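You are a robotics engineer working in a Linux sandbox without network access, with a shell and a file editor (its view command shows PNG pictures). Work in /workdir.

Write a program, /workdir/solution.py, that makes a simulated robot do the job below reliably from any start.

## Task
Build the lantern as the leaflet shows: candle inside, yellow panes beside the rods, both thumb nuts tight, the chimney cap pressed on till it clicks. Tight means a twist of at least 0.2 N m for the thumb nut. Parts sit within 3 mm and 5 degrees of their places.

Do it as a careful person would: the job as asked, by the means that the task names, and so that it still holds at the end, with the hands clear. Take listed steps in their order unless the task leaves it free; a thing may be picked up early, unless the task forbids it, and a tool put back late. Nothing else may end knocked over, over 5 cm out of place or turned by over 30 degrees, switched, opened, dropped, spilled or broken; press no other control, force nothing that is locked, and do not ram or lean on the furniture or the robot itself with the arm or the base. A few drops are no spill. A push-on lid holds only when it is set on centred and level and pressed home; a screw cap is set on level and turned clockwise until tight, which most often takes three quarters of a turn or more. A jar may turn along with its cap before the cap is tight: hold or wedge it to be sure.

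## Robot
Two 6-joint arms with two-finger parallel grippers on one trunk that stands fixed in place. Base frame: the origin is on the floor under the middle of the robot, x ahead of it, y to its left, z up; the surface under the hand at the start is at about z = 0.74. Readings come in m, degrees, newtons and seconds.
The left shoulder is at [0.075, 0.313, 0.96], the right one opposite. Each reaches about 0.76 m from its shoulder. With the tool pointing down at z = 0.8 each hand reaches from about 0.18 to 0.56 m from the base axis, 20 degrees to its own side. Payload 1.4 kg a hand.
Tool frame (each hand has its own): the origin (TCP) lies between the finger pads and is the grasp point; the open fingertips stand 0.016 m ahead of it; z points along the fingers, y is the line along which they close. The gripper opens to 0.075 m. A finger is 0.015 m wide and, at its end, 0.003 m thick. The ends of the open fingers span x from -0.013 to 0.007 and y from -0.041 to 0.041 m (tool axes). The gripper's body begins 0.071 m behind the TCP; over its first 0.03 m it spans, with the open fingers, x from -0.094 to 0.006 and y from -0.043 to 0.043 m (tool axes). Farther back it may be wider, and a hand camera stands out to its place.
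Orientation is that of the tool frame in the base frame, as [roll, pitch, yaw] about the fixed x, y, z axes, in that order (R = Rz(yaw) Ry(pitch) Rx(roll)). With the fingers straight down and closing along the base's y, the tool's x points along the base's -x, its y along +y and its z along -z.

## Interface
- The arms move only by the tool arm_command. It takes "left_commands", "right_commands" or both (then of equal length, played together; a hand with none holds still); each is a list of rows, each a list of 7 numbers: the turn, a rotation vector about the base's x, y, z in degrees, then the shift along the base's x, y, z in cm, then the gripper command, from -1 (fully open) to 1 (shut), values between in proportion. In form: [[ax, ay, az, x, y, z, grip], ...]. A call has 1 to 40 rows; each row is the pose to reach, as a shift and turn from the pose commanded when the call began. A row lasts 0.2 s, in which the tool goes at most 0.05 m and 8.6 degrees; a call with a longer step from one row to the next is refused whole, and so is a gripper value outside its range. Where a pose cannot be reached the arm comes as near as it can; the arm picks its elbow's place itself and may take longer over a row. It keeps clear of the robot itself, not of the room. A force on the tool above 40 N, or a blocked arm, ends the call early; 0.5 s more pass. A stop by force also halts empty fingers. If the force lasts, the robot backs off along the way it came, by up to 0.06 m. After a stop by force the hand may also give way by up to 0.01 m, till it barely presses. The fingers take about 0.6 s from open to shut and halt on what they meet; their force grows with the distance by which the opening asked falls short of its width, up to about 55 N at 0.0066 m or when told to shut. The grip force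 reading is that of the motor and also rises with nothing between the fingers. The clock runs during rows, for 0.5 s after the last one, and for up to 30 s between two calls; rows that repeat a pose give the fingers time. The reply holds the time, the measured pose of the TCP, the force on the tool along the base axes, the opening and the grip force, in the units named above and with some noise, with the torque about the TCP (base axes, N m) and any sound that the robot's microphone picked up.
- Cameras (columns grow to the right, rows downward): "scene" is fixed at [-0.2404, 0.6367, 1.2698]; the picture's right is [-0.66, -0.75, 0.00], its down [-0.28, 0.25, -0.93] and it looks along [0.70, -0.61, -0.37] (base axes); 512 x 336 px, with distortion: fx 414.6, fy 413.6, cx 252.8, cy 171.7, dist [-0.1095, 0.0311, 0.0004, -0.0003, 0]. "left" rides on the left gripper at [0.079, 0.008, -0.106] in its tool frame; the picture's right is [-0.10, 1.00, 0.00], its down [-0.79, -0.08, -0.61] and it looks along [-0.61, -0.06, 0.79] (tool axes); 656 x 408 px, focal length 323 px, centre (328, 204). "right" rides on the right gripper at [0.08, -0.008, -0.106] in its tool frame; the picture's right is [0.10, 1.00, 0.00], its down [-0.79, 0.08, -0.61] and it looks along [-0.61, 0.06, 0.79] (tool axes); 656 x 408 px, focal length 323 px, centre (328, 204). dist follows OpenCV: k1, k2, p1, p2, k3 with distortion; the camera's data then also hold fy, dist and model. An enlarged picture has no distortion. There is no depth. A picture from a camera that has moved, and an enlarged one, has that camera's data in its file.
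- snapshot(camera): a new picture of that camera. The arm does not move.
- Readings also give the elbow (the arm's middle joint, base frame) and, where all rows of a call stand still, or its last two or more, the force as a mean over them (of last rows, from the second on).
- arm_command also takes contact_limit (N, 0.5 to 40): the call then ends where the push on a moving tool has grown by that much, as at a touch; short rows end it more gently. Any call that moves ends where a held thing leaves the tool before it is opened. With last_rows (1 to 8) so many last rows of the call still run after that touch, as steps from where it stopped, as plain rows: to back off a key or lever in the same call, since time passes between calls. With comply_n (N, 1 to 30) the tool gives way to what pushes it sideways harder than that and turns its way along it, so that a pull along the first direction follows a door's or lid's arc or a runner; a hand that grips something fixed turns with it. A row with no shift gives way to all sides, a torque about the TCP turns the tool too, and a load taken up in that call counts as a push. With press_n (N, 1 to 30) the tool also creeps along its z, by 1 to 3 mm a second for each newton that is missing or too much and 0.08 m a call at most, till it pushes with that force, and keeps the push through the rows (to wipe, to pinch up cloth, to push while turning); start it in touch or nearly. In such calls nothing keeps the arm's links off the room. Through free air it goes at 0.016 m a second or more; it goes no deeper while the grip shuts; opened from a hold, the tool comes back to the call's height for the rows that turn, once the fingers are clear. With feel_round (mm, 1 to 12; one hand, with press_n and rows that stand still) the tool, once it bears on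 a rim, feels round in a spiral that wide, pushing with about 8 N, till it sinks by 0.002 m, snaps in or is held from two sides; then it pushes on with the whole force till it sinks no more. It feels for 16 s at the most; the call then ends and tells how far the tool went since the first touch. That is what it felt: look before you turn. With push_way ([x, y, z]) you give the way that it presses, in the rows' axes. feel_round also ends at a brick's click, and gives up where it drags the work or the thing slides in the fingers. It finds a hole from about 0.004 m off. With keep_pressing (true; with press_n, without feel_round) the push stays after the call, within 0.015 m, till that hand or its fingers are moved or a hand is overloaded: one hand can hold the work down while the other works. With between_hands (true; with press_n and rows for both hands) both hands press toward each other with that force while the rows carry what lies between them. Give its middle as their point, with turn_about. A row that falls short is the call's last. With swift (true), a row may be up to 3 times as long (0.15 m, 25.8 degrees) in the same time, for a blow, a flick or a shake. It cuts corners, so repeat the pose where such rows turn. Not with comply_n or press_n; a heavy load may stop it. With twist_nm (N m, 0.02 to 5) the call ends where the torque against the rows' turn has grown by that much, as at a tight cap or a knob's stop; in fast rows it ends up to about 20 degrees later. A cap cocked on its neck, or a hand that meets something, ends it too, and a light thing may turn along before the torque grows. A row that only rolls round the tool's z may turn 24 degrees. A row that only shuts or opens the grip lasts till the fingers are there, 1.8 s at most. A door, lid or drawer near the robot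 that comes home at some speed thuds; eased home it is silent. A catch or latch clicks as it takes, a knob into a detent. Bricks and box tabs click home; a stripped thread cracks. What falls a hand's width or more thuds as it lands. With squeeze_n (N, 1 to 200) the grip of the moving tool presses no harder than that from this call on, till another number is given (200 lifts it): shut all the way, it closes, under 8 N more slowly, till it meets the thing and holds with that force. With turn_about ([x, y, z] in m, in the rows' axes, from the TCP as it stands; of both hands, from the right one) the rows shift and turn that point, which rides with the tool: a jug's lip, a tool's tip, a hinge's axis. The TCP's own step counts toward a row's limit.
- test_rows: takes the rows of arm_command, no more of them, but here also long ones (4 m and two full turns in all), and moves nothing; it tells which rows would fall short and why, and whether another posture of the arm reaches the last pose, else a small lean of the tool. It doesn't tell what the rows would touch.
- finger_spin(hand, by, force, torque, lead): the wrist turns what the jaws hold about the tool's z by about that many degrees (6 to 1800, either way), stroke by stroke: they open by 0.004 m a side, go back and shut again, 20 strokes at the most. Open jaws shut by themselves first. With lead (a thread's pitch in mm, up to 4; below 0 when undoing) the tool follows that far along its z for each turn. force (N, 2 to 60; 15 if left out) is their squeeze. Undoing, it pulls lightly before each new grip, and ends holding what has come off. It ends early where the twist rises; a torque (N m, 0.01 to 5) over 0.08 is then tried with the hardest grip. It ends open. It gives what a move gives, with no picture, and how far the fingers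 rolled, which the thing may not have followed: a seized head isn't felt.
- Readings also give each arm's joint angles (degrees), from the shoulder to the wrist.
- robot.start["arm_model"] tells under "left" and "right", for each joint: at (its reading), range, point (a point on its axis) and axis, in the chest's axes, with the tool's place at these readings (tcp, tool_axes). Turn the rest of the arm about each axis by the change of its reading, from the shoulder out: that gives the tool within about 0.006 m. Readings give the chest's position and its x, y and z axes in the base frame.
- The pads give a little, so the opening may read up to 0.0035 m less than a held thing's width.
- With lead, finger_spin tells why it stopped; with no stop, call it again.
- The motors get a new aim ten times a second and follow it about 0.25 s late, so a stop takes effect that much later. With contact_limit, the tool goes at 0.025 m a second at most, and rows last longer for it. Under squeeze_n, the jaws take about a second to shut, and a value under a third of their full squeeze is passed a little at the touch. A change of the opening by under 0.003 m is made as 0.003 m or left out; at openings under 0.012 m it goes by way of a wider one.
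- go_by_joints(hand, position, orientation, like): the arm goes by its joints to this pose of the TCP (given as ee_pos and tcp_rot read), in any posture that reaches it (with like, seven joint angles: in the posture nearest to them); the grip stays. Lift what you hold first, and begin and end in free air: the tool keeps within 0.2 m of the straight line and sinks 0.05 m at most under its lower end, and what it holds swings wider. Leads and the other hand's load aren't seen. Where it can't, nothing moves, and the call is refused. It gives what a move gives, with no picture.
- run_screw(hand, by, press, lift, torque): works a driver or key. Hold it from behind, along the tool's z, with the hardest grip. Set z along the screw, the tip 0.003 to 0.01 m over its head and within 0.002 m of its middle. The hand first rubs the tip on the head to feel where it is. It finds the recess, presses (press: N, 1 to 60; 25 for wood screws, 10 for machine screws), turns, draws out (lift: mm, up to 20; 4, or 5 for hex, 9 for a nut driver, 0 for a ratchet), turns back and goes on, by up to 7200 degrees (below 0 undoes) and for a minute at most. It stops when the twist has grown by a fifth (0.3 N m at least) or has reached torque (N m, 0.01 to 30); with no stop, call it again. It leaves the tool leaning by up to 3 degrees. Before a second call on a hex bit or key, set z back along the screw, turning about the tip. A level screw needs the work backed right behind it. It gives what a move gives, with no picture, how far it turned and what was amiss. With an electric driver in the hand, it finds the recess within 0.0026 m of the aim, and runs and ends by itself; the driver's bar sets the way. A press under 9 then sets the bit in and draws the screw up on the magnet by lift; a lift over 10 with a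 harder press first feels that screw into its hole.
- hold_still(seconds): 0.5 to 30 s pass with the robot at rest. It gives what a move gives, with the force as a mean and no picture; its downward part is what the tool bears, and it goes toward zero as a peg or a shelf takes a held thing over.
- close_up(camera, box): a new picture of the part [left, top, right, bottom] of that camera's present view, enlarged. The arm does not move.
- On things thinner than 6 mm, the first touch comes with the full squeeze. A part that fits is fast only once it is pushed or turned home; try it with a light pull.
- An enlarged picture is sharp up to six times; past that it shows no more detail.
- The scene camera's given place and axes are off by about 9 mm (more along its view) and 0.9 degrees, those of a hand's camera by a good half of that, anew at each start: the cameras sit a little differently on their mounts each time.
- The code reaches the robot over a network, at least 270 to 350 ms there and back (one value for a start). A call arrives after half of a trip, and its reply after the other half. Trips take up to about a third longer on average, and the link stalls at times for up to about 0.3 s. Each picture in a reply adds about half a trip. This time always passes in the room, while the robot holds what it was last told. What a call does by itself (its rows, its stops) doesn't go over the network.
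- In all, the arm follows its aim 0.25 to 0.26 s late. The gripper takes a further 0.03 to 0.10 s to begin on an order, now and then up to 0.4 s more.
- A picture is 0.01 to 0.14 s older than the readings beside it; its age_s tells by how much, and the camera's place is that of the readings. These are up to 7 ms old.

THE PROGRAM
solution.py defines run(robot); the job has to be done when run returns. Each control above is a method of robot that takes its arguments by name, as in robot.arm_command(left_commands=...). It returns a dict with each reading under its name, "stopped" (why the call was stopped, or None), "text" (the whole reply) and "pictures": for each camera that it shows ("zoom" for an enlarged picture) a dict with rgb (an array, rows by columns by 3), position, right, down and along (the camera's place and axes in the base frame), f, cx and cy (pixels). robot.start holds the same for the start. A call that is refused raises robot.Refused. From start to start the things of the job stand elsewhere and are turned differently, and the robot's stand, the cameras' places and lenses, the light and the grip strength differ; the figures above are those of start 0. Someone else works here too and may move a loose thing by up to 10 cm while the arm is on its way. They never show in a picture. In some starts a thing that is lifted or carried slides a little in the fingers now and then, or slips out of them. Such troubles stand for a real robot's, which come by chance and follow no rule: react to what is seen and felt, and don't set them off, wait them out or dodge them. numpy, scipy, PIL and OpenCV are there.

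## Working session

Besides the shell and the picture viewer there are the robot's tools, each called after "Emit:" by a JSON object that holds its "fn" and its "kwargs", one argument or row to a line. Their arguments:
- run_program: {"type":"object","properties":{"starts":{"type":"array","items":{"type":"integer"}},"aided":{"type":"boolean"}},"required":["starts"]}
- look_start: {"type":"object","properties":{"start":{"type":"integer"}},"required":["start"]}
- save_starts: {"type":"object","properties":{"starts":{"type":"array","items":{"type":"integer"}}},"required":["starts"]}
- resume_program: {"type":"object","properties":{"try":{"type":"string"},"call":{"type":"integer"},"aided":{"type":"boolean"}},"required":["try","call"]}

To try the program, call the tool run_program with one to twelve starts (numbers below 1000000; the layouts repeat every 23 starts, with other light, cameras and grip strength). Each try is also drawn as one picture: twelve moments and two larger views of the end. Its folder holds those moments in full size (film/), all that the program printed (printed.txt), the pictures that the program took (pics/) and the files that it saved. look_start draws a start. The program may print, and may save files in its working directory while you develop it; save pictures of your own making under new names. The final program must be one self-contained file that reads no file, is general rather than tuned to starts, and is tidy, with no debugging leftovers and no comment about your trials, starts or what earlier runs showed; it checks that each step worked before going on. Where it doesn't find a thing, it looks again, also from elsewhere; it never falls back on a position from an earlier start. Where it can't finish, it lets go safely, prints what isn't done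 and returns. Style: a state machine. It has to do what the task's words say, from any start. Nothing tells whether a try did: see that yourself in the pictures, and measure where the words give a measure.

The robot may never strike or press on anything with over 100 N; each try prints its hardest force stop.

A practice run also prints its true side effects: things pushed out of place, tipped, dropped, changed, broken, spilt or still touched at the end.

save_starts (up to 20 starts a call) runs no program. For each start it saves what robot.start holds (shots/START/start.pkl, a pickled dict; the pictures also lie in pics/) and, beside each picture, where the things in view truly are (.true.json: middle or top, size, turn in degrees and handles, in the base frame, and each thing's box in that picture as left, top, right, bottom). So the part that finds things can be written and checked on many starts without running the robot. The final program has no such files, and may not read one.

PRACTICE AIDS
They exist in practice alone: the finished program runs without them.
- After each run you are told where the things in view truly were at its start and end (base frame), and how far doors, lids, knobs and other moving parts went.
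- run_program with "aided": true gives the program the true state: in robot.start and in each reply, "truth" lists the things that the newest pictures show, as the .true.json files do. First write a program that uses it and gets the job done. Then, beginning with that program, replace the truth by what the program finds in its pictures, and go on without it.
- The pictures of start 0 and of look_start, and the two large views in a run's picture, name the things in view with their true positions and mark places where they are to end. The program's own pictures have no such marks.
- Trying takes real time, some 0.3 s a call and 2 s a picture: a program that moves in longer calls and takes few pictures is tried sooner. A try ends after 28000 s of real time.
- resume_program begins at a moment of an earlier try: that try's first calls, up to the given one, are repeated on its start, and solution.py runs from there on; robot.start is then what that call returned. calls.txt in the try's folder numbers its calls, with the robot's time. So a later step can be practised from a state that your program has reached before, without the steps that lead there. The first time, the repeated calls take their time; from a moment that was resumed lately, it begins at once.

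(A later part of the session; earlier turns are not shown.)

```bash
cd /workdir; cat src/80_job.py; cat src/75_fitting.py
```

```text
# ---------------------------------------------------------------- the job

WORK_SPOT, RACK_NEAR = (0.285, -0.015, 87), 0.44
PATIENCE = 40  # steps in which no part gets fitted


class Job(Fitter):
    """The state machine: each state does one step and names the next."""

    def __init__(self, robot):
        super().__init__(robot)
        self.part = self.place = self.way = self.rack_home = None
        self.things.append(Thing(KINDS["base"], np.eye(4), self.calibration))
        self.surveyed, self.steps, self.most_fitted, self.strays = False, 0, 0, []

    def work(self, state):
        while state != "done":
            if checkpoint(self, state): break  #DBG
            self.steps += 1
            try:
                state = getattr(self, state)() if self.steps < PATIENCE else self.give_up()
            except (Trouble, self.robot.Refused) as trouble:
                say("TROUBLE", state, trouble)  #DBG
                print(f"{state}: {trouble}")
                state, self.setbacks = "recover", self.setbacks + 1

    def survey(self):
        """Learn how the arms and cameras truly sit, by looking at the fingers and at the base."""
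        for arm in self.arms:
            self.see_fingers(arm)
        self.park(self.left)
        self.find_base()
        for arm in (self.right, self.left):
            seen = [self.view_base(arm, *view) for view in ((0, 50), (-40, 45), (40, 55), (0, 72))]
            self.park(arm)
            if sum(seen) < 3:
                raise Trouble("the base is not seen well")
        self.surveyed, self.base.lost = True, False
        return "find"

    def find(self):
        """Look for all that has not been found yet, or has been lost."""
        if self.base.lost:
            return "review"
        if not self.named("rack"):
            self.stock_rack()
        if self.rack.lost:
            self.rack.put(self.find_fixture(self.left, self.rack.kind, self.frame(self.rack)[1], self.rack))
            self.rack.lost = False
        self.strays += [thing for thing in self.things if thing.lost]
        self.things = [thing for thing in self.things if not thing.lost]
        for thing in self.strays[:]:
            if self.trace(thing):
                self.strays.remove(thing)
                self.things.append(thing)
        for name in ("roof", "board"):
            if not self.named(name):
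                self.things.append(Thing(KINDS[name], self.find_fixture(self.right, KINDS[name], KINDS[name].shape)))
        missing = [name for name, fitting in FITTINGS.items() for _ in fitting.places[len(self.named(name)):]]
        if missing:
            self.find_small(missing)
        self.strays = []
        return "insert" if self.part and self.part.parent in self.arms else "choose"

    def review(self):
        """See anew where the base stands, and the roof, which a nut may drag within its play."""
        free = [arm for arm in self.arms if not arm.held]
        self.calibration.place_base(self.base.pose, 4 * MM, 2.5)
        self.base.lost = not all([self.view_base(arm, 0, 40) for arm in free])
        if self.base.lost:
            self.find_base()
        elif len(free) == 2 and not self.open_places("roof"):
            roof, place = self.named("roof")[0], places_of("roof")[0]
            T = self.observe(self.right, roof, place, [spread(1 * MM, 0.5)])
            if T is not None and length(origin(T) - origin(self.base.pose @ place)) < 2.5 * MM:
                self.settled(roof, T, place)
        return "find"

    def trace(self, thing):
        """Whether a lost part is seen at its place on the base, or back in the rack."""
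        thing.lost = False
        for place in self.open_places(thing.kind.name):
            if length(level(self.offset(thing, place))) < 25 * MM:
                T = self.seen_at(thing.kind, self.base.pose @ place)
                if T is not None:
                    self.settled(thing, T, place)
                    return True
        if thing.slot is not None and self.seen_at(thing.kind, self.rack.pose @ thing.slot) is not None:
            thing.parent, thing.local = self.rack, thing.slot
            return True
        return False

    def stock_rack(self):
        """Find the rack, and tell its panes apart by their colour."""
        posts = [pose(vec(x, -66, 10) * MM) for x in RACK_ROW]
        panes = [flat_pose(x * MM, 40 * MM, 10 * MM, 90) for x in RACK_ROW]
        full = Shape().add(RACK, np.eye(4))
        for slot in posts:
            full.add(POST, slot)
        rack = Thing(KINDS["rack"], self.find_fixture(self.left, KINDS["rack"], full))
        picture = self.look(self.left)
        strip = [(x * MM, 0, z * MM) for x in range(-35, 36, 5) for z in (85, 90, 95)]
        panes.sort(key=lambda slot: picture.redness(apply(rack.pose @ slot, strip)))
        say("redness", [round(picture.redness(apply(rack.pose @ slot, strip)), 2) for slot in panes], [slot[0, 3] for slot in panes])  #DBG
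        self.things.append(rack)
        for name, slot in zip(["post"] * 4 + ["yellow pane"] * 2 + ["red pane"] * 2, posts + panes):
            self.things.append(Thing(KINDS[name], slot, rack))
            self.things[-1].slot = slot

    def recover(self):
        """After trouble, let go of all but a part that is on its way to the lantern."""
        for arm in self.arms:
            thing = arm.held
            gripped = thing and arm.grips(thing.kind)
            if gripped and (thing is not self.part or self.way is None):
                self.put_away(arm)
            elif gripped and not (thing.shape in FASTENERS and self.engaged(thing, self.place)):
                self.lift_clear(arm, self.place)
            elif arm.busy_with:
                if thing:
                    thing.put(thing.pose)
                    thing.lost = True
                self.let_go(arm.busy_with, arm)
        return "find" if self.surveyed else "survey"

    def way_to_work(self):
        """Poses that take the base back toward the robot, then sideways and round to the work spot."""
        (x, y, _), yaw = origin(self.base.pose), yaw_of(self.base.pose)
        askew = wrap(WORK_SPOT[2] - yaw, 180)
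        change = vec(WORK_SPOT[0] - x, WORK_SPOT[1] - y, askew - np.clip(askew, -10, 10))
        count = int(np.abs(change * (1, 1, 2 * MM)).sum() / 0.035) + 2
        return [flat_pose(x + change[0] * (1 - (1 - s) ** 2), y + change[1] * s ** 2, TABLE, yaw + change[2] * s ** 2)
                for s in np.linspace(0, 1, count)]

    def draw_base(self):
        self.way = None
        self.shove(self.base, self.way_to_work(), self.arms)
        return "choose"

    def choose(self):
        """Name the next step of the leaflet."""
        name = next((name for name in FITTINGS if self.open_places(name)), None)
        fitted = sum(thing.fitted for thing in self.things)
        if fitted > self.most_fitted:
            self.most_fitted, self.steps, self.setbacks = fitted, 0, 0
        leeway = 3 if fitted else 1
        if self.loose("roof") and not near(self.base.pose, self.way_to_work()[-1], 12 * MM * leeway, 6 * leeway):
            return "draw_base"
        if name in ("roof", None) and self.rack_home is not None:
            return "return_rack"
        if name is None:
            return "withdraw"
        fitting = FITTINGS[name]
        arms = [arm for arm in self.arms if arm.hand in fitting.hands]
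        self.part, self.place = min(itertools.product(self.loose(name), self.open_places(name)), key=lambda pair: (
            not self.engaged(*pair), lean_of(pair[0].pose) > 10, pair[0].centre[0],
            -length(apply(self.base.pose, origin(pair[1])) - ROOTS[arms[-1].hand])))
        if name == "post" and self.part.parent is None:
            arms = self.arms
        self.way = self.plan(self.part, [self.base.pose @ self.place], arms, fitting.tilts, fitting.entry + LIFT / 2)
        if self.part.parent is self.rack:
            too_far = self.rack.pose[0, 3] - RACK_NEAR
            if too_far > 15 * MM and len(self.loose("post")) < 2 or too_far > -15 * MM and self.way is None:
                return "draw_rack"
        return "fetch" if self.way else "regrip"

    def draw_rack(self):
        x, y, _ = origin(self.rack.pose)
        if self.rack_home is None:
            self.rack_home = self.rack.pose
        yaw = np.clip(yaw_of(self.rack.pose), -20, 15)
        self.move_rack(flat_pose(min(RACK_NEAR, x - 20 * MM), max(y, 0.22), TABLE, yaw))
        return "choose"

    def return_rack(self):
        self.move_rack(self.rack_home)
        if near(self.rack.pose, self.rack_home, 15 * MM, 12):
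            self.rack_home = None
        return "choose"

    def move_rack(self, T):
        self.way = None
        count = int(length(origin(T) - origin(self.rack.pose)) / 0.03) + 2
        self.shove(self.rack, [between(self.rack.pose, T, s) for s in np.linspace(0, 1, count)], [self.left])

    def regrip(self):
        self.set_aside(self.part)
        return "choose"

    def fetch(self):
        self.place = inverse(self.base.pose) @ self.way.end
        self.pick_up(self.part, self.way, 0 if self.engaged(self.part, self.place) else LIFT)
        return "insert"

    def insert(self):
        arm = self.part.parent
        self.stand_by(arm, self.place)
        self.seat(arm, self.place)
        return {"nut": "tighten", "cap": "press"}.get(self.part.kind.name, "leave")

    def tighten(self):
        arm = self.part.parent
        self.park(self.other(arm))
        self.hand_over(arm)
        self.screw_down(arm, self.part, self.place)
        self.part.fast = True
        self.let_go(self.part.kind, arm)
        return "find"

    def press(self):
        arm = self.part.parent
        self.park(self.other(arm))
        self.hand_over(arm)
        self.press_home(arm, self.part)
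        self.part.fast = True
        self.let_go(self.part.kind, arm)
        return "find"

    def leave(self):
        self.release(self.part.parent, self.place)
        return "choose"

    def withdraw(self):
        for arm in self.arms:
            self.park(arm)
        return "done"

    def give_up(self):
        """Put down what the hands hold, draw them back and tell what is not done."""
        self.way = None
        for step in (self.recover, self.withdraw):
            try:
                step()
            except (Trouble, self.robot.Refused) as trouble:
                print(f"give_up: {trouble}")
        print("Not done:", ", ".join(name for name in FITTINGS for _ in self.open_places(name)))
        return "done"


def run(robot):
    Job(robot).work("survey")
# ---------------------------------------------------------------- fitting parts

TIGHT = 0.32  # N m as read: the twist that is asked for, and the wrist's own friction
SPARE_SPOTS = [(0.3, -0.27), (0.3, -0.34), (0.24, -0.22), (0.3, -0.41), (0.3, 0.34), (0.3, 0.27)]

# Where the parts go on the base (x, y and z in millimetres, and yaw), how high above its place
# a part first meets the lantern, and the tilts of the tool with which it may be put there.
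Fitting = namedtuple("Fitting", "places entry tilts hands")
FITTINGS = {
    "candle": Fitting([(0, 0, 24, 0)], 10 * MM, TILTS[:7], "left or right"),
    "post": Fitting([(50 * i, 50 * j, 6, 0) for i, j in QUARTERS], 18 * MM, TILTS[:11], "left"),
    "red pane": Fitting([(0, 50 * j, 24, 0) for j in SIDES], 106 * MM, range(-30, 31, 5), "left"),
    "yellow pane": Fitting([(50 * i, 0, 24, 90) for i in SIDES], 106 * MM, range(-30, 31, 5), "left"),
    "roof": Fitting([(0, 0, 130.3, 0)], 15.7 * MM, TILTS[:9], "right"),
    "nut": Fitting([(80.1 * i, 0, 134, 0) for i in SIDES], 12 * MM, (0,), "left or right"),
    "cap": Fitting([(0, 0, 184, 0)], 9.5 * MM, TILTS[:3], "left or right")}


def places_of(name):
    return [flat_pose(x * MM, y * MM, z * MM, yaw) for x, y, z, yaw in FITTINGS[name].places]


class Fitter(Handler):
    """Puts parts into their places, while the other hand's camera watches."""

    def spare_places(self, thing):
        """Free places on the table for a part: upright ones, those from which a squat part
        falls upright, then those in which it lies with its top away from the lantern."""
        others, stances = self.obstacles(thing), [(0, 0), (0, 90)]
        if thing.shape in FASTENERS:
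            stances[1:1] = [(way, 28) for way in (0, 180, 90, -90)]
        if thing.shape is POST and cdist([thing.pose[:2, 3]], SPARE_SPOTS).min() > 20 * MM:
            stances.reverse()
        spots = SPARE_SPOTS[::-1] if thing.shape is POST else SPARE_SPOTS
        for (way, lean), (x, y) in itertools.product(stances, spots):
            R = turn(Z * (way + math.copysign(90, y))) @ turn(Y * lean)
            low = (thing.shape.corners @ R.T)[:, 2].min()
            T = pose((x, y, TABLE - low), R)
            if min(gap_between(thing.shape, T, o.shape, o.pose, 0.04) for o in others) > 0.039:
                yield T

    def set_aside(self, thing):
        """Set a part down where it is out of the way and easy to take."""
        lowers = range(0, 97, 24) if thing.shape is POST else (0,)
        plan = thing.shape is not PANE and self.plan(thing, self.spare_places(thing), self.arms, lowers=lowers)
        if not plan:
            thing.lost = thing.parent is None
            if thing.lost and thing.shape is POST and lean_of(thing.pose) > 80:
                self.rake(thing)
            raise Trouble(f"no way to take the {thing.kind.name}")
        self.pick_up(thing, plan)
        self.put_down(plan.arm, plan.end)

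    def put_away(self, arm):
        """Set the held part down on a spare place, in whatever grip it is."""
        thing = arm.held
        if thing.shape is PANE and thing.slot is not None:
            return self.put_back(arm)
        for T, spin in itertools.product(self.spare_places(thing), range(0, 360, 30)):
            T = turned(T, turn(Z * spin), apply(T, thing.shape.middle))
            if self.strain(arm, thing.kind, T @ inverse(thing.local), arm.opening, self.obstacles(thing)) < 9:
                return self.put_down(arm, T)
        raise Trouble(f"no room to put the {thing.kind.name} down")

    def put_back(self, arm):
        """Stand the held part in its slot in the rack again."""
        thing = arm.held
        tool = max((self.rack.pose @ thing.slot @ flat_pose(0, 0, 0, yaw) @ inverse(thing.local)
                    for yaw in (0, 180)), key=arm.room)
        self.travel(arm, rise(tool, LIFT), exact=True)
        arm.move(tool, 4 * MM)
        thing.parent, thing.local = self.rack, thing.slot
        self.let_go(thing.kind, arm)

    def put_down(self, arm, T):
        thing = arm.held
        tool = T @ inverse(thing.local)
        self.travel(arm, rise(tool, 18 * MM), exact=True)
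        arm.move(rise(tool, -4 * MM), 4 * MM)
        T = shifted(T, level(origin(thing.pose) - origin(T)))
        thing.put(T if lean_of(T) > 45 else flat_pose(*T[:2, 3], TABLE, yaw_of(T)))
        self.let_go(thing.kind, arm)

    def shove(self, thing, way, arms):
        """Slide a thing along a way, or along its first half; or else clear that way first."""
        in_the_way = self.sweeps(thing, way)
        if in_the_way:
            if in_the_way[0].kind.name not in FITTINGS:
                raise Trouble(f"the {in_the_way[0].kind.name} is in the way")
            return self.set_aside(in_the_way[0])
        for part in (way, way[:len(way) // 2 + 1]):
            plans = self.plan_slide(thing, part, arms)
            if plans:
                return self.slide(thing, part, plans)
        raise Trouble(f"no way to take hold of the {thing.kind.name}")

    def holding(self, arm, place, height):
        """The tool's pose that has the held part so high over its place."""
        return rise(self.base.pose @ place, height) @ inverse(arm.held.local)

    def offset(self, thing, place):
        """Where a part is from its place."""
        return origin(thing.pose) - origin(self.base.pose @ place)

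    def engaged(self, thing, place):
        """Whether a part has gone into its place, if not yet all the way."""
        offset, entry = self.offset(thing, place), FITTINGS[thing.kind.name].entry
        return length(level(offset)) < 4 * MM and offset[2] < entry - 3.5 * MM and lean_of(thing.pose) < 4

    def watching(self, arm, place, T):
        """A pose from which the other hand sees the held part from the side, the tool being at T."""
        thing, watcher = arm.held, self.other(arm)
        points = apply(T @ thing.local, thing.shape.skin)
        points = points[points[:, 2] < points[:, 2].min() + 30 * MM]
        if thing.shape is ROOF:
            points = np.vstack([points, points - Z * 0.1])
        handy = heading(self.base.centre - ROOTS[watcher.hand])
        azimuth = handy + np.clip(wrap(heading(T[:3, 1]) - handy, 180), -30, 30)
        return self.vantage(watcher, [thing], points, 0.27, 36, azimuth, beside=[T, self.holding(arm, place, 0)])

    def stand_by(self, arm, place):
        """Bring the held part over its place, and the other hand to where it sees it."""
        watcher, thing = self.other(arm), arm.held
        if self.engaged(thing, place):
            return self.travel(watcher, self.watching(arm, place, arm.pose), ask_way=False)
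        T = self.holding(arm, place, FITTINGS[thing.kind.name].entry + 14 * MM)
        view = self.watching(arm, place, T)
        self.travel(watcher, view)
        self.travel(arm, T)
        self.travel(watcher, view, ask_way=False)

    def observe(self, arm, thing, place, doubts):
        """Where both cameras show a part that is at or over its place; None if they don't."""
        viewers, pictures, shape = (self.other(arm), arm), [], thing.shape
        points = np.vstack([apply(thing.pose, shape.corners), apply(self.base.pose, BASE.corners)])
        for viewer in viewers:
            pictures.append(self.look(viewer, points, 2.5))
            self.anchor(viewer, pictures[-1], thing)
        if min(picture.slack for picture in pictures) > 1 * MM:
            self.base.lost = True
            raise Trouble("the base is not where it was")
        for viewer, picture in zip(viewers, pictures):
            picture.blockers = self.blockers(viewer, [thing])
        T, height, fits = thing.pose, self.offset(thing, place)[2], []
        if shape is PANE and self.engaged(thing, place) and height < 15 * MM:
            T, doubts = rise(self.base.pose @ place, height), IN_GROOVES
        for doubt in doubts:
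            starts = [locate(picture, shape, T, doubt, 0.8).pose for picture in pictures]
            fits.append(fit_edges(pictures, shape, T, doubt, starts, (6, 4, 3)))
            if fits[-1].share > 0.8:
                break
        fit = max(fits, key=lambda fit: fit.share)
        if shape is POST:
            fit = fit_edges(pictures, shape, lengthwise(pictures, shape, fit.pose), doubts[0], reaches=(3, 3))
        note(f"observe {thing.kind.name}", pictures, shape, fit, step_between(T, fit.pose), against_truth(self, thing, fit.pose), Quiet((T, doubts)))  #DBG
        if fit.share < 0.62:
            return None
        return wick_up(pictures, fit.pose) if shape is CANDLE and not arm.held else fit.pose

    def measure(self, arm, place):
        """Find how the held part truly lies in the fingers, between which it may have slid."""
        thing = arm.held
        rates = frame_rates(arm.pose, thing.pose)
        sliding = rates @ spread(vec(2, 0, 2) * MM, vec(0, 2, 0)) @ rates.T
        T = self.observe(arm, thing, place, [spread(1.5 * MM, 1) + sliding * much for much in (1, 16)])
        if T is None:
            raise Trouble(f"the {thing.kind.name} is not seen in the fingers")
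        thing.put(T, arm)

    def lift_clear(self, arm, place):
        """If the held part touches its place, raise it off."""
        offset = self.offset(arm.held, place)
        short = FITTINGS[arm.held.kind.name].entry + 7.5 * MM - offset[2]
        if short > 5 * MM and length(level(offset)) < 20 * MM:
            arm.move(rise(arm.pose, short), 5 * MM)

    def poise(self, arm, place):
        """Bring the held part to rest exactly over its place; tells if nothing hindered that."""
        height = FITTINGS[arm.held.kind.name].entry + 4.5 * MM
        self.lift_clear(arm, place)
        for _ in range(3):
            arm.settle(arm.line(self.holding(arm, place, height), 6 * MM), Arm.GENTLY)
            miss = length(level(self.offset(arm.held, place)))
            say("poised", self.offset(arm.held, place) * 1e3 - Z * height * 1e3)  #DBG
            if miss < 0.7 * MM:
                break
        return miss < 3 * MM

    def feel_in(self, arm, place):
        """If the held part rests on the rim of its place, slide it round lightly till it sinks in."""
        thing, entry = arm.held, FITTINGS[arm.held.kind.name].entry
        T, pressed = self.holding(arm, place, entry - 6 * MM), arm.aimed
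        for radius in (5 * MM, 6.5 * MM, 8 * MM):
            if self.offset(thing, place)[2] < entry - 2.5 * MM:
                break
            arm.play([arm.joints(shifted(T, toward(way) * radius)) for way in range(0, 360, 30)])
            say("circled", self.offset(thing, place) * 1e3)  #DBG
        if not near(arm.aimed, pressed, 1 * MM, 1):
            arm.move(pressed, 3 * MM)

    def seat(self, arm, place):
        """Lower the held part into its place till it is seen there, or felt to stop right there."""
        thing, entry = arm.held, FITTINGS[arm.held.kind.name].entry
        before, beyond = math.inf, 5 * MM
        for attempt in range(8):
            self.measure(arm, place)
            height = self.offset(thing, place)[2]
            if not self.engaged(thing, place):
                if self.poise(arm, place):
                    arm.move(self.holding(arm, place, entry - 10 * MM), 2.5 * MM)
                    if thing.shape is NUT or attempt > 2:
                        self.feel_in(arm, place)
            elif thing.shape in FASTENERS or height < 1.5 * MM or before - 0.6 * MM < height < 3 * MM:
                return
            else:
                arm.move(self.holding(arm, place, -beyond), 6 * MM)
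                before, beyond = height, beyond + 4 * MM
                say("pushed", self.offset(thing, place) * 1e3, (arm.q - arm.goal).round(2).tolist())  #DBG
                if abs(self.offset(thing, place)[2]) < 1.2 * MM:
                    return
            say("lowered", self.offset(thing, place) * 1e3, (arm.q - arm.goal).round(2).tolist())  #DBG
        raise Trouble(f"the {thing.kind.name} does not go home")

    def hand_over(self, arm):
        """Count the held part as sitting on the lantern, to be looked at anew once it is fast."""
        thing, arm.held = arm.held, None
        thing.put(thing.pose, self.base)
        thing.fast, thing.lost, self.base.lost = False, True, True

    def stroke(self, arm, place):
        """Joint angles, a degree apart, by which the hand can turn a nut clockwise."""
        nut, G = rise(self.base.pose @ place, 1.5 * MM), grips(KINDS["nut"], (0,))[0][1][0]
        joints = [arm.joints(nut @ flat_pose(0, 0, 0, -yaw) @ G) for yaw in range(720)]
        runs = [list(run) for possible, run in itertools.groupby(joints, lambda q: joint_room(q) > 4) if possible]
        runs = sorted((run for run in runs if len(run) >= 45), key=len, reverse=True)
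        if not runs:
            raise Trouble(f"the {arm.hand} arm has no room to turn the nut")
        run = min(runs, key=lambda run: min(abs(q[5] - arm.q[5]) for q in run) // 5)
        return run[max(0, len(run) - 169) // 2:][:169]

    def regrasp(self, arm, stroke, squeeze):
        """Open the fingers, go back to the start of a stroke and shut them on the nut again."""
        here = np.argmin([abs(q[5] - arm.q[5]) for q in stroke])
        arm.goal = arm.q
        arm.set_fingers(wide_for(KINDS["nut"]))
        arm.settle(stroke[:here + 1:21][::-1], Arm.GENTLY, swift=True)
        arm.shut(squeeze)
        if not arm.grips(KINDS["nut"]):
            raise Trouble("the fingers missed the nut")

    def screw_down(self, arm, nut, place):
        """Run the nut down in quick strokes and make its last turn in short steps, till the
        wrist has felt it tight in two fresh grips."""
        stroke, felt_tight = self.stroke(arm, place), 0
        free_turns = min(self.offset(nut, place)[2], THREAD) / PITCH - 0.6
        for _ in range(int(free_turns * 360 / len(stroke))):
            self.regrasp(arm, stroke, nut.kind.squeeze)
            arm.twist(stroke[::14], swift=True)
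            say("stroke", arm.moment[2], arm.opening)  #DBG
        for _ in range(1400 // len(stroke)):
            self.regrasp(arm, stroke, 200)
            step = 3 if felt_tight else 7
            for k in range(step, len(stroke), 3 * step):
                torque = arm.twist(stroke[k:k + 3 * step:step])
                if "nutlog" in CONFIG: self.look(arm)  #DBG
                say("step", k, torque, arm.opening, arm.pose, (arm.q - arm.goal).round(2).tolist(), [(t["centre"], t["yaw"]) for t in truth("nut") + truth("lantern base") if "nutlog" in CONFIG and length(np.subtract(t["centre"], origin(arm.pose))) < 0.13])  #DBG
                if torque > TIGHT:
                    break
            felt_tight = felt_tight + 1 if torque > TIGHT else 0
            if felt_tight == 2:
                return
        raise Trouble("the nut does not get tight")

    def press_home(self, arm, cap):
        """Set the fingertips on the cap's shoulder and press harder and harder till it snaps on."""
        headings = heading(-arm.pose[:3, 0]) + np.arange(-90, 91, 10)
        T = max((pose(origin(cap.pose) + Z * 38 * MM, tool_axes(yaw)) for yaw in headings), key=arm.room)
        self.let_go(cap.kind, arm)
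        arm.busy_with, arm.grip = cap.kind, arm.grip_for(26 * MM)
        arm.settle(arm.line(T, 8 * MM), Arm.GENTLY, squeeze_n=200)
        for force in range(3, 42, 3):
            sunk = T[2, 3] - arm.pose[2, 3]
            if sunk > 20 * MM:
                break
            heard = arm.play([arm.joints(rise(T, -sunk))] * 3, -Z * force)["text"].partition("heard:")[2]
            say("press", force, (origin(arm.pose) - origin(T)) * 1e3, heard, DEV["robot"].last[arm.hand + "_force"], arm.opening * 1e3)  #DBG
            if "snap" in heard or "click" in heard:
                return
        raise Trouble("the cap does not click")

    def settled(self, thing, T, place):
        """Take a part that is seen at T as fitted, if that is its place; tells if it is."""
        thing.put(T)
        thing.fitted = thing.fast and self.engaged(thing, place) and length(self.offset(thing, place)) < 3.2 * MM
        if thing.fitted:
            x, y, _ = apply(inverse(self.base.pose), origin(T))
            exact = flat_pose(x, y, place[2, 3], yaw_of(T) - yaw_of(self.base.pose))
            thing.parent, thing.local = self.base, exact if thing.shape is ROOF else place
        return thing.fitted

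    def release(self, arm, place):
        """Let go of a part that is home, and see that it stays there."""
        thing, home = arm.held, self.base.pose @ place
        thing.put(home)
        self.let_go(thing.kind, arm)
        T = self.observe(arm, thing, place, [spread(1.5 * MM, 1), spread(8 * MM, 5)])
        thing.lost = T is None
        if T is None or not self.settled(thing, T, place):
            raise Trouble(f"the {thing.kind.name} did not stay in its place")

    def open_places(self, name):
        taken = [origin(thing.local) for thing in self.named(name) if thing.fitted]
        return [T for T in places_of(name) if all(length(origin(T) - spot) > 20 * MM for spot in taken)]

    def loose(self, name):
        return [thing for thing in self.named(name) if not thing.fitted]
```

```bash
cd /workdir; cat src/65_finding.py; cat src/60_workplace.py
```

```text
# ---------------------------------------------------------------- finding things

REGION = vec(0.14, -0.62), vec(0.72, 0.6)
# Places from which a hand looks round: x, y, heading and tilt.
LOOKOUTS = {"left": [(0.28, 0.24, -8, 27), (0.29, 0.16, -20, 14), (0.29, 0.36, 5, 18), (0.24, 0.2, -30, 0)],
            "right": [(0.28, -0.17, 5, 26), (0.3, -0.16, 5, 13), (0.3, -0.34, 0, 18), (0.24, -0.2, 30, 0)]}
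# How a pane may stand where grooves hide and guide its sides: about home, or at any height.
IN_GROOVES = [spread(vec(0.7, 0.5, z) * MM, vec(0.2, 0.5, 0.2)) for z in (2, 8)]


def attitudes(kind, step):
    """The ways in which a part may lie."""
    spins = np.arange(0, kind.spin or 1, step)
    found = [turn(Z * spin) for spin in spins]
    for lean in kind.leans[1:]:
        headings = np.arange(0, 1 if lean == 180 else 360, step if lean > 45 else 2 * step)
        found += [turn(Z * way) @ turn(Y * lean) for way in headings]
    return found


def spots_of(kind, picture, within):
    """Spots in the patches of a part's colour that a picture shows within a mask."""
    height, least = TABLE + min(kind.shape.extent[2], 0.03), min(0.2 * kind.shape.radius ** 2, 3e-4)
    mask = (picture.colours[kind.colours[0]] & within).astype(np.uint8)
    mask = cv2.morphologyEx(mask, cv2.MORPH_OPEN, np.ones((3, 3), np.uint8))
    labels = cv2.connectedComponents(mask)[1]
    v, u = np.nonzero(labels)
    spots, labels = picture.at_height(np.column_stack([u, v]), height), labels[v, u]
    areas = picture.local(spots)[:, 2] ** 3 / (picture.eye[2] - height) / picture.f ** 2
    inside = ((spots[:, :2] > REGION[0]) & (spots[:, :2] < REGION[1])).all(1)
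    found = []
    for label in np.nonzero(np.bincount(labels, areas * inside) > least)[0]:
        patch, area = spots[inside & (labels == label)], areas[inside & (labels == label)]
        cells = ((patch - patch.min(0)) // 0.065).astype(int) @ (1, 100, 0)
        found += [patch[cells == cell].mean(0) for cell in np.unique(cells)
                  if area[cells == cell].sum() > least]
    return found


class Finder(Workplace):
    """Finds things in the pictures of the hand cameras and keeps the calibration up to date."""

    def see_fingers(self, arm):
        """Learn how the camera sits on the hand, against another background if need be."""
        given, shape = self.calibration.given_mounts[arm.hand], hand_shape(arm.opening)
        guesses = [pose(vec(x, 0, z) * MM) for x, z in itertools.product((-8, 0, 8), range(-14, 15, 7))]
        for number in range(len(LOOKOUTS[arm.hand])):
            picture = Picture(self.robot.snapshot(camera=arm.hand)["pictures"][arm.hand], given, 0.05 * MM)
            starts = best_first(search(picture, shape, guesses, 40, 4, keep_height=False))[:6]
            fit = max((fit_edges([picture], shape, np.eye(4), spread(5 * MM, 0.35), [start], (20, 12, 6, 3))
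                       for _, start in starts), key=lambda fit: fit.share)
            note("fingers", [picture], shape, fit)  #DBG
            if fit.share > 0.8:
                return self.calibration.see_fingers(arm.hand, inverse(given) @ fit.pose, fit.info)
            self.look_round(arm, number)
        raise Trouble(f"the {arm.hand} fingers are not seen well")

    def look_round(self, arm, number):
        """Go to a lookout and take a picture."""
        x, y, yaw, tilt = LOOKOUTS[arm.hand][number]
        self.travel(arm, pose((x, y, 1.0 + 0.002 * tilt), tool_axes(yaw, tilt)))
        picture = self.look(arm)
        picture.blockers = self.blockers(arm, ())
        return picture

    def floor(self, spot):
        """The height of what lies under a spot."""
        for name, top in (("base", 24), ("board", 10), ("rack", 10)):
            for thing in self.named(name):
                if not thing.lost and (np.abs(apply(inverse(thing.pose), spot)[:2]) < thing.shape.extent[:2]).all():
                    return TABLE + top * MM
        return TABLE

    @staticmethod
    def lies_on(fixture, thing):
        """Whether a thing is wholly off the table and over a fixture."""
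        over = np.abs(apply(inverse(fixture.pose), thing.centre)[:2]) < fixture.shape.extent[:2]
        return over.all() and apply(thing.pose, thing.shape.corners)[:, 2].min() > TABLE + 6 * MM

    def resting(self, picture, shape, R, spot):
        """The pose of a part that is turned by R, rests on what is under it and is seen at a spot."""
        corners = (shape.corners - shape.middle) @ R.T
        foot = corners[corners[:, 2] < corners[:, 2].min() + 0.3 * MM].mean(0)
        pixel = picture.pixels(spot)
        spot = picture.at_height(pixel, TABLE + 5 * MM - foot[2])
        spot = picture.at_height(pixel, self.floor(spot + foot) - foot[2])
        return pose(spot - R @ shape.middle, R)

    def doubt(self, arm, T, shift, angle):
        """The covariance of a thing's seen pose, with so much doubt of its own."""
        return self.calibration.doubt(arm.hand, arm.q, T) + spread(shift, angle)

    def find_large(self, arm, picture, kind, shape):
        """The best fit of one of the large, upright things in a picture."""
        guesses, within = [], picture.unclaimed()
        for spot in spots_of(kind, picture, within):
            place = vec(*spot[:2], self.floor(spot))
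            guesses += [pose(place, R) for R in attitudes(kind, 10)]
        found = best_first(search(picture, shape, guesses, 54, 3))[:30]
        found = best_first([(score * picture.coloured(shape, T, kind.colours, within), T)
                            for score, T in found])
        best = None
        for _, T in found[:4]:
            tilt = 4 if shape is ROOF else 1
            doubt = self.doubt(arm, T, vec(12, 12, 3 * tilt) * MM, vec(tilt, tilt, 5))
            fit = locate(picture, shape, T, doubt, rounds=2)
            if picture.coloured(shape, fit.pose, kind.colours, within) > 0.55 and fit.count > 40:
                best = max(best or fit, fit, key=lambda f: f.share)
                if best.share > 0.88:
                    break
        note(f"large {kind.name}", [picture], shape, best)  #DBG
        return best

    def frame(self, thing, without=None):
        """A thing with what stands firmly on it: the things, and their joint shape."""
        things = [thing, *(other for other in self.group(thing)
                           if other not in (thing, without) and other.shape in (POST, ROOF))]
        shape = Shape(thing.shape.smooth)
        for other in things:
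            shape.add(other.shape, np.eye(4) if other is thing else other.local)
        return things, shape

    def anchor(self, arm, picture, without=None):
        """Place a picture by the base that it shows, and learn from the difference."""
        things, shape = self.frame(self.base, without)
        picture.blockers, picture.slack = self.blockers(arm, things), 0.1 * MM
        doubt = self.doubt(arm, self.base.pose, 0, 0)
        fit = locate(picture, shape, self.base.pose, doubt, rounds=5)
        good = fit.share > 0.73 and fit.count > 60
        note("anchor", [picture], shape, fit, step_between(self.base.pose, fit.pose), Quiet((self.base.pose, doubt)))  #DBG
        if good:
            seen = inverse(picture.place) @ fit.pose
            self.calibration.see_base(arm.hand, arm.q, seen, fit.info)
            picture.place = self.base.pose @ inverse(seen)
        picture.slack = 0.25 * MM if good else 1.5 * MM
        return good

    def lookouts(self, first):
        """Pictures from one lookout after the other, by the given arm first, if its hand is empty."""
        for arm in (first, self.other(first)):
            for number in range(0 if arm.held else len(LOOKOUTS[arm.hand])):
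                yield arm, self.look_round(arm, number)

    def find_base(self):
        base, shape = self.base, self.frame(self.base)[1]
        seen = self.find_fixture(self.right, base.kind, shape, base)
        before = yaw_of(base.pose)
        self.calibration.place_base(flat_pose(*seen[:2, 3], TABLE, before + wrap(yaw_of(seen) - before, 180)), 15 * MM, 4)

    def view_base(self, arm, swing_by, elevation):
        things, shape = self.frame(self.base)
        points = apply(self.base.pose, shape.corners)
        azimuth = heading(self.base.centre - ROOTS[arm.hand]) + swing_by
        self.travel(arm, self.vantage(arm, things, points, 0.3, elevation, azimuth))
        return self.anchor(arm, self.look(arm, points, 2))

    def find_fixture(self, first, kind, shape, stale=None):
        """The pose of a large thing; stale is that thing, if it was known to be somewhere else."""
        best, share = None, 0.66
        for arm, picture in self.lookouts(first):
            picture.blockers = self.blockers(arm, self.group(stale) if stale else ())
            fit = self.find_large(arm, picture, kind, shape)
            if fit and fit.share > share:
                spot = picture.at_height(picture.pixels(origin(fit.pose)), TABLE)
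                best, share = fit.pose if shape is ROOF else flat_pose(*spot, yaw_of(fit.pose)), fit.share
            if share > 0.75:
                break
        if best is None:
            raise Trouble(f"the {kind.name} is nowhere to be seen")
        return best

    def seen_at(self, kind, T):
        """Where two views show a part that is thought to be near the pose T; None if they don't."""
        shape, spot = kind.shape, apply(T, kind.shape.middle)
        arm = self.nearest_arm(spot)
        pictures = self.two_views(arm, spot, shape.radius + 15 * MM, [])
        doubt = self.doubt(arm, T, 0, 0) + (IN_GROOVES[0] if shape is PANE else spread(4 * MM, 2))
        starts = [locate(picture, shape, T, doubt, 0.8).pose for picture in pictures]
        fit = fit_edges(pictures, shape, T, doubt, starts, (6, 4, 3))
        coloured = max(picture.coloured(shape, fit.pose, kind.colours, picture.clear > 0) for picture in pictures)
        note(f"seen_at {kind.name}", pictures, shape, fit, step_between(T, fit.pose), coloured)  #DBG
        there = length(level(origin(fit.pose) - origin(T))) < 12 * MM
        return fit.pose if there and fit.share > 0.72 and fit.count > 25 and coloured > 0.2 else None

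    def nearest_arm(self, spot):
        return min(self.arms, key=lambda arm: length(spot - ROOTS[arm.hand]) + bool(arm.held))

    def two_views(self, arm, spot, radius, tried):
        points = spot + radius * np.vstack([np.eye(3), -np.eye(3)]) * (0.4, 0.4, 0.1) + Z * 5 * MM
        pictures = []
        for elevation in (54, 36):
            self.travel(arm, self.vantage(arm, (), points, max(0.24, 3 * radius), elevation, tried=tried))
            picture = self.look(arm, spot + 2.5 * (points - spot), 3.5)
            picture.blockers = self.blockers(arm, ())
            pictures.append(picture)
            tried.append(unit(spot - picture.eye))
        return pictures

    def candidates(self, picture, kinds):
        """Where small parts of these kinds may be, likeliest first."""
        found = []
        for kind in kinds:
            within = picture.clear > 0 if kind.shape is CANDLE else picture.unclaimed(RACK)
            for spot in spots_of(kind, picture, within):
                guesses = [self.resting(picture, kind.shape, R, spot) for R in attitudes(kind, 30)]
                reach = 0.8 * kind.shape.radius * picture.f / length(spot - picture.eye)
                for score, T in best_first(search(picture, kind.shape, guesses, reach, 1))[:3]:
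                    score *= picture.coloured(kind.shape, T, kind.colours, within)
                    found.append((score, apply(T, kind.shape.middle)))
        spots = []
        for score, spot in best_first(found):
            if score > 0.03 and all(length(spot - other) > 25 * MM for _, other in spots):
                spots.append((score, spot))
        say("candidates", [kind.name for kind in kinds], [(round(float(s), 2), (p * 1e3).round().tolist()) for s, p in spots[:5]]) if kinds and "robot" in DEV else 0  #DBG
        return [spot for _, spot in spots]

    def resting_fits(self, pictures, kind, spot):
        """Fits of a part near a spot, two for each of the leans at which it may rest."""
        shape, turns, found = kind.shape, attitudes(kind, 15), []
        for picture in pictures:
            guesses = [self.resting(picture, shape, R, spot) for R in turns]
            pixels_per_metre = picture.f / length(spot - picture.eye)
            scale = int(np.clip(shape.radius * pixels_per_metre / 20, 2, 4))
            found.append(search(picture, shape, guesses, 0.025 * pixels_per_metre, scale))
        ranked = best_first([(sum(score for score, _ in views), [T for _, T in views]) for views in zip(*found)])
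        for lean in kind.leans:
            for _, starts in [entry for entry in ranked if abs(lean_of(entry[1][0]) - lean) < 1][:2]:
                doubt = spread(6 * MM, vec(1, 1, 8) * (10 if lean % 180 else 1))
                yield fit_edges(pictures, shape, between(*starts, 0.5), doubt, starts, (12, 8, 5, 3))

    def identify(self, pictures, kinds, spot):
        """The part that two views of a spot show: a score, its kind and its pose."""
        tried = []
        for kind in kinds:
            fallen = post_fits(pictures, spot) if kind.shape is POST else ()
            for fit in (*self.resting_fits(pictures, kind, spot), *fallen):
                coloured = max(picture.coloured(kind.shape, fit.pose, kind.colours, picture.clear > 0)
                               for picture in pictures)
                shown = min(1, fit.count / 250) if kind.shape is POST else 1
                shown *= length(apply(fit.pose, kind.shape.middle) - spot) < 0.1
                tried.append((fit.share * shown * min(1, 2 * coloured) + 0.03 * (lean_of(fit.pose) < 5), kind, fit))
        score, kind, fit = best_first(tried)[0]
        note(f"identify {kind.name}", pictures, kind.shape, fit, Quiet((spot,)), [(round(s, 2), k.name, round(lean_of(f.pose))) for s, k, f in best_first(tried)[:5]])  #DBG
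        return score, kind, fit.pose

    def examine(self, spot, kinds):
        """Look closely at a spot; gives the part that lies there, or None."""
        arm, tried = self.nearest_arm(spot), []
        radius = max(kind.shape.radius + (50 if kind.shape is POST else 15) * MM for kind in kinds)
        for _ in range(2):
            pictures = self.two_views(arm, spot, radius, tried)
            score, kind, T = self.identify(pictures, kinds, spot)
            if score > 0.76:
                return Thing(kind, squared(kind, wick_up(pictures, T) if kind.shape is CANDLE else T))
            if score < 0.6:
                break
            spot = apply(T, kind.shape.middle)
        return None

    def find_small(self, wanted):
        """Look for parts, given as a list of names with one entry for each, till all are found."""
        wanted, examined = list(wanted), []
        for _, picture in self.lookouts(self.left if "post" in wanted else self.right):
            for colour in ("brass", "white", "red"):
                kinds = [KINDS[name] for name in sorted(set(wanted)) if KINDS[name].colours[0] == colour]
                spots = [spot for spot in self.candidates(picture, kinds)
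                         if sum(length(spot - old) < 20 * MM for old in examined) < 2]
                for spot in spots[:1 + sum(KINDS[name] in kinds for name in wanted)]:
                    if not any(kind.name in wanted for kind in kinds):
                        break
                    if any(length(spot - thing.centre) < 20 * MM for thing in self.things):
                        continue
                    examined.append(spot)
                    thing = self.examine(spot, kinds)
                    if thing and thing.kind.name in wanted and not any(
                            length(thing.centre - other.centre) < 12 * MM for other in self.things):
                        wanted.remove(thing.kind.name)
                        self.things.append(thing)
                        if self.lies_on(self.rack, thing):
                            thing.put(thing.pose, self.rack)
                            thing.slot = thing.local
                        say("found", thing.kind.name, thing.pose)  #DBG
            if not wanted:
                return
        raise Trouble(f"not to be seen: {', '.join(wanted)}")


def squared(kind, T):
    """The same pose of a round part, but with its y axis level."""
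    axis = T[:3, 2]
    if kind.spin or abs(axis[2]) > 0.9999:
        return T
    across = unit(np.cross(Z, axis))
    return pose(origin(T), np.column_stack([np.cross(across, axis), across, axis]))


def wick_up(pictures, T):
    """Of a candle's two poses, end for end, the one in which the pictures show its wick."""
    def evidence(P):
        wick = apply(P, [(0, 0, z * MM) for z in np.linspace(60.5, 65, 6)])
        seen = []
        for picture in pictures:
            pixels = picture.pixels(wick)
            shown = picture.shows(pixels) & ~hidden(picture.eye, wick, [*picture.blockers, Blocker(CANDLE, P, 0)])
            if shown.sum() > 3:
                size = int(3 * MM * picture.f / length(wick[0] - picture.eye)) | 1
                light = picture.tones[:, :, 0]
                around = cv2.morphologyEx(light, cv2.MORPH_CLOSE, np.ones((size, size)))
                thin = cv2.dilate(1 - (light + 0.01) / (around + 0.01), np.ones((size, size)))
                seen.append(np.median(sample(thin, pixels[shown][None])))
        return np.mean(seen) if seen else 0.46
    flipped = T @ pose(2 * CANDLE.middle, turn(Y * 180))
    say("wick", evidence(T), evidence(flipped), T)  #DBG
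    return max(T, flipped, key=evidence)
# ---------------------------------------------------------------- the workplace

# Ways to look at something: heading, steepness, distance, and the camera's roll and pan.
VIEWS = np.array(list(itertools.product(
    range(-120, 121, 15), range(22, 90, 8), (0.8, 1, 1.2, 1.45, 1.75), range(-70, 71, 35), (-22, 0, 22))))
PARKED = {hand: pose((0.29, root[1], 1.04), tool_axes(0, 20)) for hand, root in ROOTS.items()}


class Thing:
    """A part or a fixture; it rides on its parent, which may be another thing or an arm."""

    def __init__(self, kind, T, parent=None):
        self.kind, self.shape = kind, kind.shape
        self.parent, self.local, self.slot = parent, T, None
        self.fitted = self.lost = False
        self.fast = self.shape not in FASTENERS

    @property
    def pose(self):
        return self.local if self.parent is None else self.parent.pose @ self.local

    @property
    def centre(self):
        return apply(self.pose, self.shape.middle)

    def put(self, T, parent=None):
        self.local, self.parent = T if parent is None else inverse(parent.pose) @ T, parent


class Workplace:
    """The two arms and the things that are known to be around them; plans moves between them."""

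    MARGIN, LIMBS_APART = 22 * MM, 140 * MM
    CLEAR_SIGHT = 20.0

    def __init__(self, robot):
        self.robot = robot
        self.calibration = Calibration({
            hand: inverse(read_tool(robot.start, hand)) @ read_camera(robot.start["pictures"][hand])
            for hand in ROOTS})
        self.left, self.right = self.arms = [Arm(robot, hand, self.calibration) for hand in ROOTS]
        self.things, self.setbacks, self.chance = [], 0, np.random.default_rng(0)

    def other(self, arm):
        return self.right if arm is self.left else self.left

    def named(self, name):
        return [thing for thing in self.things if thing.kind.name == name]

    @property
    def base(self):
        return self.named("base")[0]

    @property
    def rack(self):
        return self.named("rack")[0]

    def group(self, thing):
        """A thing with all that rides on it."""
        return [other for other in self.things if thing in (other, other.parent)]

    def whole(self, thing):
        """What a thing stands in, or else the thing itself."""
        return thing.parent if thing.parent in self.things else thing

    def obstacles(self, *ignored):
        return [Blocker(PLATFORM, np.eye(4), 10 * MM), Blocker(TRUNK, np.eye(4), 0),
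                *(Blocker(thing.shape, thing.pose, 0) for thing in self.things if thing not in ignored)]

    def other_hand(self, arm):
        other = self.other(arm)
        return Blocker(other.shape, other.pose, 30 * MM)

    def gap(self, bodies, T, obstacles, limit=MARGIN):
        """How far bodies (shape and pose on the tool) stay from everything, the tool being at T."""
        gap = limit
        for shape, local in bodies:
            place = T @ local
            gap = min(gap, apply(place, shape.corners)[:, 2].min() - TABLE)
            for other in obstacles:
                reach = max(gap, 1 * MM) + other.margin
                gap = min(gap, gap_between(shape, place, other.shape, other.pose, reach) - other.margin)
        return gap

    def elbow_room(self, arm, q, beside):
        """How far an arm at the angles q stays from itself, and from the other arm at the angles beside."""
        apart = cdist(limbs(arm.hand, q), limbs(self.other(arm).hand, beside)).min() - self.LIMBS_APART
        return min(apart, fold_room(arm.hand, q))

    @staticmethod
    def bodies(arm):
        return [(arm.shape, np.eye(4))] + ([(arm.held.shape, arm.held.local)] if arm.held else [])

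    def route(self, arm, goal):
        """Joint angles that take the tool to the goal, clear of everything; None if no way is found."""
        bodies, obstacles = self.bodies(arm), [*self.obstacles(arm.held), self.other_hand(arm)]
        first, last, ends = arm.goal, arm.joints(goal), [arm.aimed, goal]

        def clearance(q, T):
            return min(self.gap(bodies, T, obstacles), self.elbow_room(arm, q, self.other(arm).q))

        end_gaps = [clearance(q, T) - 3 * MM for q, T in zip((first, last), ends)]
        if end_gaps[1] < -3 * MM:
            return None
        lowest = min(T[2, 3] for T in ends) - 5 * MM

        def free(q):
            T = self.calibration.tool(arm.hand, q)
            needed = min(self.MARGIN, *(gap + 0.15 * length(origin(T) - origin(end))
                                        for gap, end in zip(end_gaps, ends)))
            return T[2, 3] > lowest and T[0, 3] < 0.72 and clearance(q, T) > needed - 0.1 * MM

        stops = [arm.joints(rise(T, height)) for T in ends for height in (0.02, 0.04, 0.07, 0.1, 0.15)]
        stops += [first + share * (last - first) + self.chance.normal((0, -0.5, -0.3, 0, 0, 0)) * size
                  for share, size in itertools.product((0, 0.5, 1), np.geomspace(4, 30, 40))]
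        return shortest_way(np.vstack([first, last, np.clip(stops, JOINT_LOW + 2, JOINT_HIGH - 2)]), free)

    def travel(self, arm, T, exact=False, ask_way=True):
        if not exact and near(arm.aimed, T, 5 * MM, 2):
            return
        path = self.route(arm, T)
        if path is None and ask_way:
            self.park(self.other(arm))
            path = self.route(arm, T)
        if path is None:
            raise Trouble(f"no free way for the {arm.hand} arm")
        if exact:
            arm.settle(path)
        else:
            arm.play(path)

    def park(self, arm):
        self.travel(arm, PARKED[arm.hand], ask_way=False)

    def vantage(self, arm, subject, points, distance, elevation, azimuth=None, tried=(), beside=None):
        """A pose of the tool from which its camera shows the points, unlike the views tried and
        clear of the other hand, parked or at the poses beside. After setbacks the choice varies."""
        target, mount = points.mean(0), self.calibration.mount(arm.hand)
        if azimuth is None:
            azimuth = heading(target - ROOTS[arm.hand])
        turned_by, steep, stretch, roll, pan = VIEWS.T
        sights = np.array([toward(*angles) for angles in zip(azimuth + turned_by, -steep)])
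        costs = np.square([turned_by / 35, (steep - elevation) / 16, np.log(stretch) / 0.3, roll / 45, pan / 16]).sum(0)
        costs += sum(8 * np.exp((sights @ old - 1) / 0.06) for old in tried)
        costs += self.chance.random(len(VIEWS)) * min(2 * self.setbacks, 6)
        other = self.other(arm)
        beside = beside or [PARKED[other.hand]]
        bodies, postures = self.bodies(arm), [other.joints(T) for T in beside]
        obstacles = [*self.obstacles(arm.held), *(Blocker(other.shape, T, 15 * MM) for T in beside)]
        blockers = [*self.blockers(arm, subject)[1:], *(Blocker(other.shape, T, 0) for T in beside[:1])]
        foreground = np.array([(target[0] - 0.07, target[1], TABLE)])
        best, least = None, math.inf
        for k in np.argsort(costs):
            if costs[k] >= least:
                break
            sight, eye = sights[k], target - sights[k] * distance * stretch[k]
            R = turn(sight * roll[k]) @ tool_axes(heading(sight), 90 - steep[k] - self.CLEAR_SIGHT)
            R = R @ turn(mount[:3, 1] * pan[k])
            T = pose(eye - R @ origin(mount), R)
            q = arm.joints(T)
            room = min([0.03, *(self.elbow_room(arm, q, posture) for posture in postures)]) if joint_room(q) > 5 else 0
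            if room > 0.015:
                room = self.gap(bodies, T, obstacles, room)
            if room > 0.015:
                cost = (costs[k] + 300 * (0.03 - room) + 12 * hidden(eye, points, blockers).mean()
                        + 6 * PLATFORM.hides(eye, foreground, 0)[0])
                if cost < least:
                    best, least = T, cost
                    self.view_cost = cost, VIEWS[k]  #DBG
        if best is None:
            raise Trouble(f"no place for the {arm.hand} arm to look from")
        return best

    def blockers(self, arm, subject):
        """What may hide the subject's things from an arm's camera."""
        other = self.other(arm)
        return [Blocker(other.shape, other.pose, 6 * MM), Blocker(PLATFORM, np.eye(4), 8 * MM),
                *(Blocker(thing.shape, thing.pose, 1 * MM) for thing in self.things
                  if thing not in subject and thing.shape is not BOARD)]

    def look(self, arm, points=None, most=4.0):
        """A picture from the arm's camera, enlarged as far as the points stay in it."""
        if points is None:
            data = self.robot.snapshot(camera=arm.hand)["pictures"][arm.hand]
        else:
            box = zoom_box(arm.lens, arm.camera, points, most)
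            data = self.robot.close_up(camera=arm.hand, box=box)["pictures"]["zoom"]
        given = self.calibration.given_mounts[arm.hand]
        arm.q = backward(arm.hand, read_camera(data) @ inverse(given))
        picture = Picture(data, arm.camera)
        picture.mask_out(hand_shape(arm.opening), arm.pose, picture.f / 60)
        picture.tag = (arm.hand, self.robot.calls, arm.q)  #DBG
        return picture


def shortest_way(stops, free):
    """The shortest way from the first of these joint angles to the second, by way of any others."""
    strides = (stops[:, None] - stops) / JOINT_STRIDE
    costs, counts = np.linalg.norm(strides, axis=2) + 1, np.abs(strides).max(2).astype(int) + 1

    @lru_cache(maxsize=None)
    def passable(a, b):
        steps = np.linspace(stops[a], stops[b], 2 * counts[a, b] + 1)[1:-1]
        return all(free(steps[k]) for k in np.argsort((np.arange(len(steps)) * 0.618 + 0.5) % 1))

    for stop in range(2, len(stops)):
        if not passable(0, 1) and not free(stops[stop]):
            costs[stop] = costs[:, stop] = np.inf
    for _ in range(500):
        onward, legs = dijkstra(costs, indices=1, return_predecessors=True)[1], []
        if onward[0] < 0:
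            break
        while not legs or legs[-1][1] != 1:
            start = legs[-1][1] if legs else 0
            legs.append((start, onward[start]))
        blocked = next((leg for leg in legs if not passable(*leg)), None)
        if blocked is None:
            return [q for a, b in legs for q in np.linspace(stops[a], stops[b], counts[a, b] + 1)][1:]
        costs[blocked] = costs[blocked[::-1]] = np.inf
    return None


def zoom_box(lens, place, points, most):
    size, seen = lens.size, apply(inverse(place), points)
    pixels = seen[:, :2] / np.maximum(seen[:, 2:], 0.02) * lens.f + lens.centre
    low, high = np.clip(pixels.min(0) - 14, 0, size), np.clip(pixels.max(0) + 14, 0, size)
    half = size / 2 * np.clip(((high - low) / size).max(), 1 / most, 0.98)
    middle = np.clip((low + high) / 2, half, size - half)
    return [float(v) for v in (*(middle - half), *(middle + half))]
```

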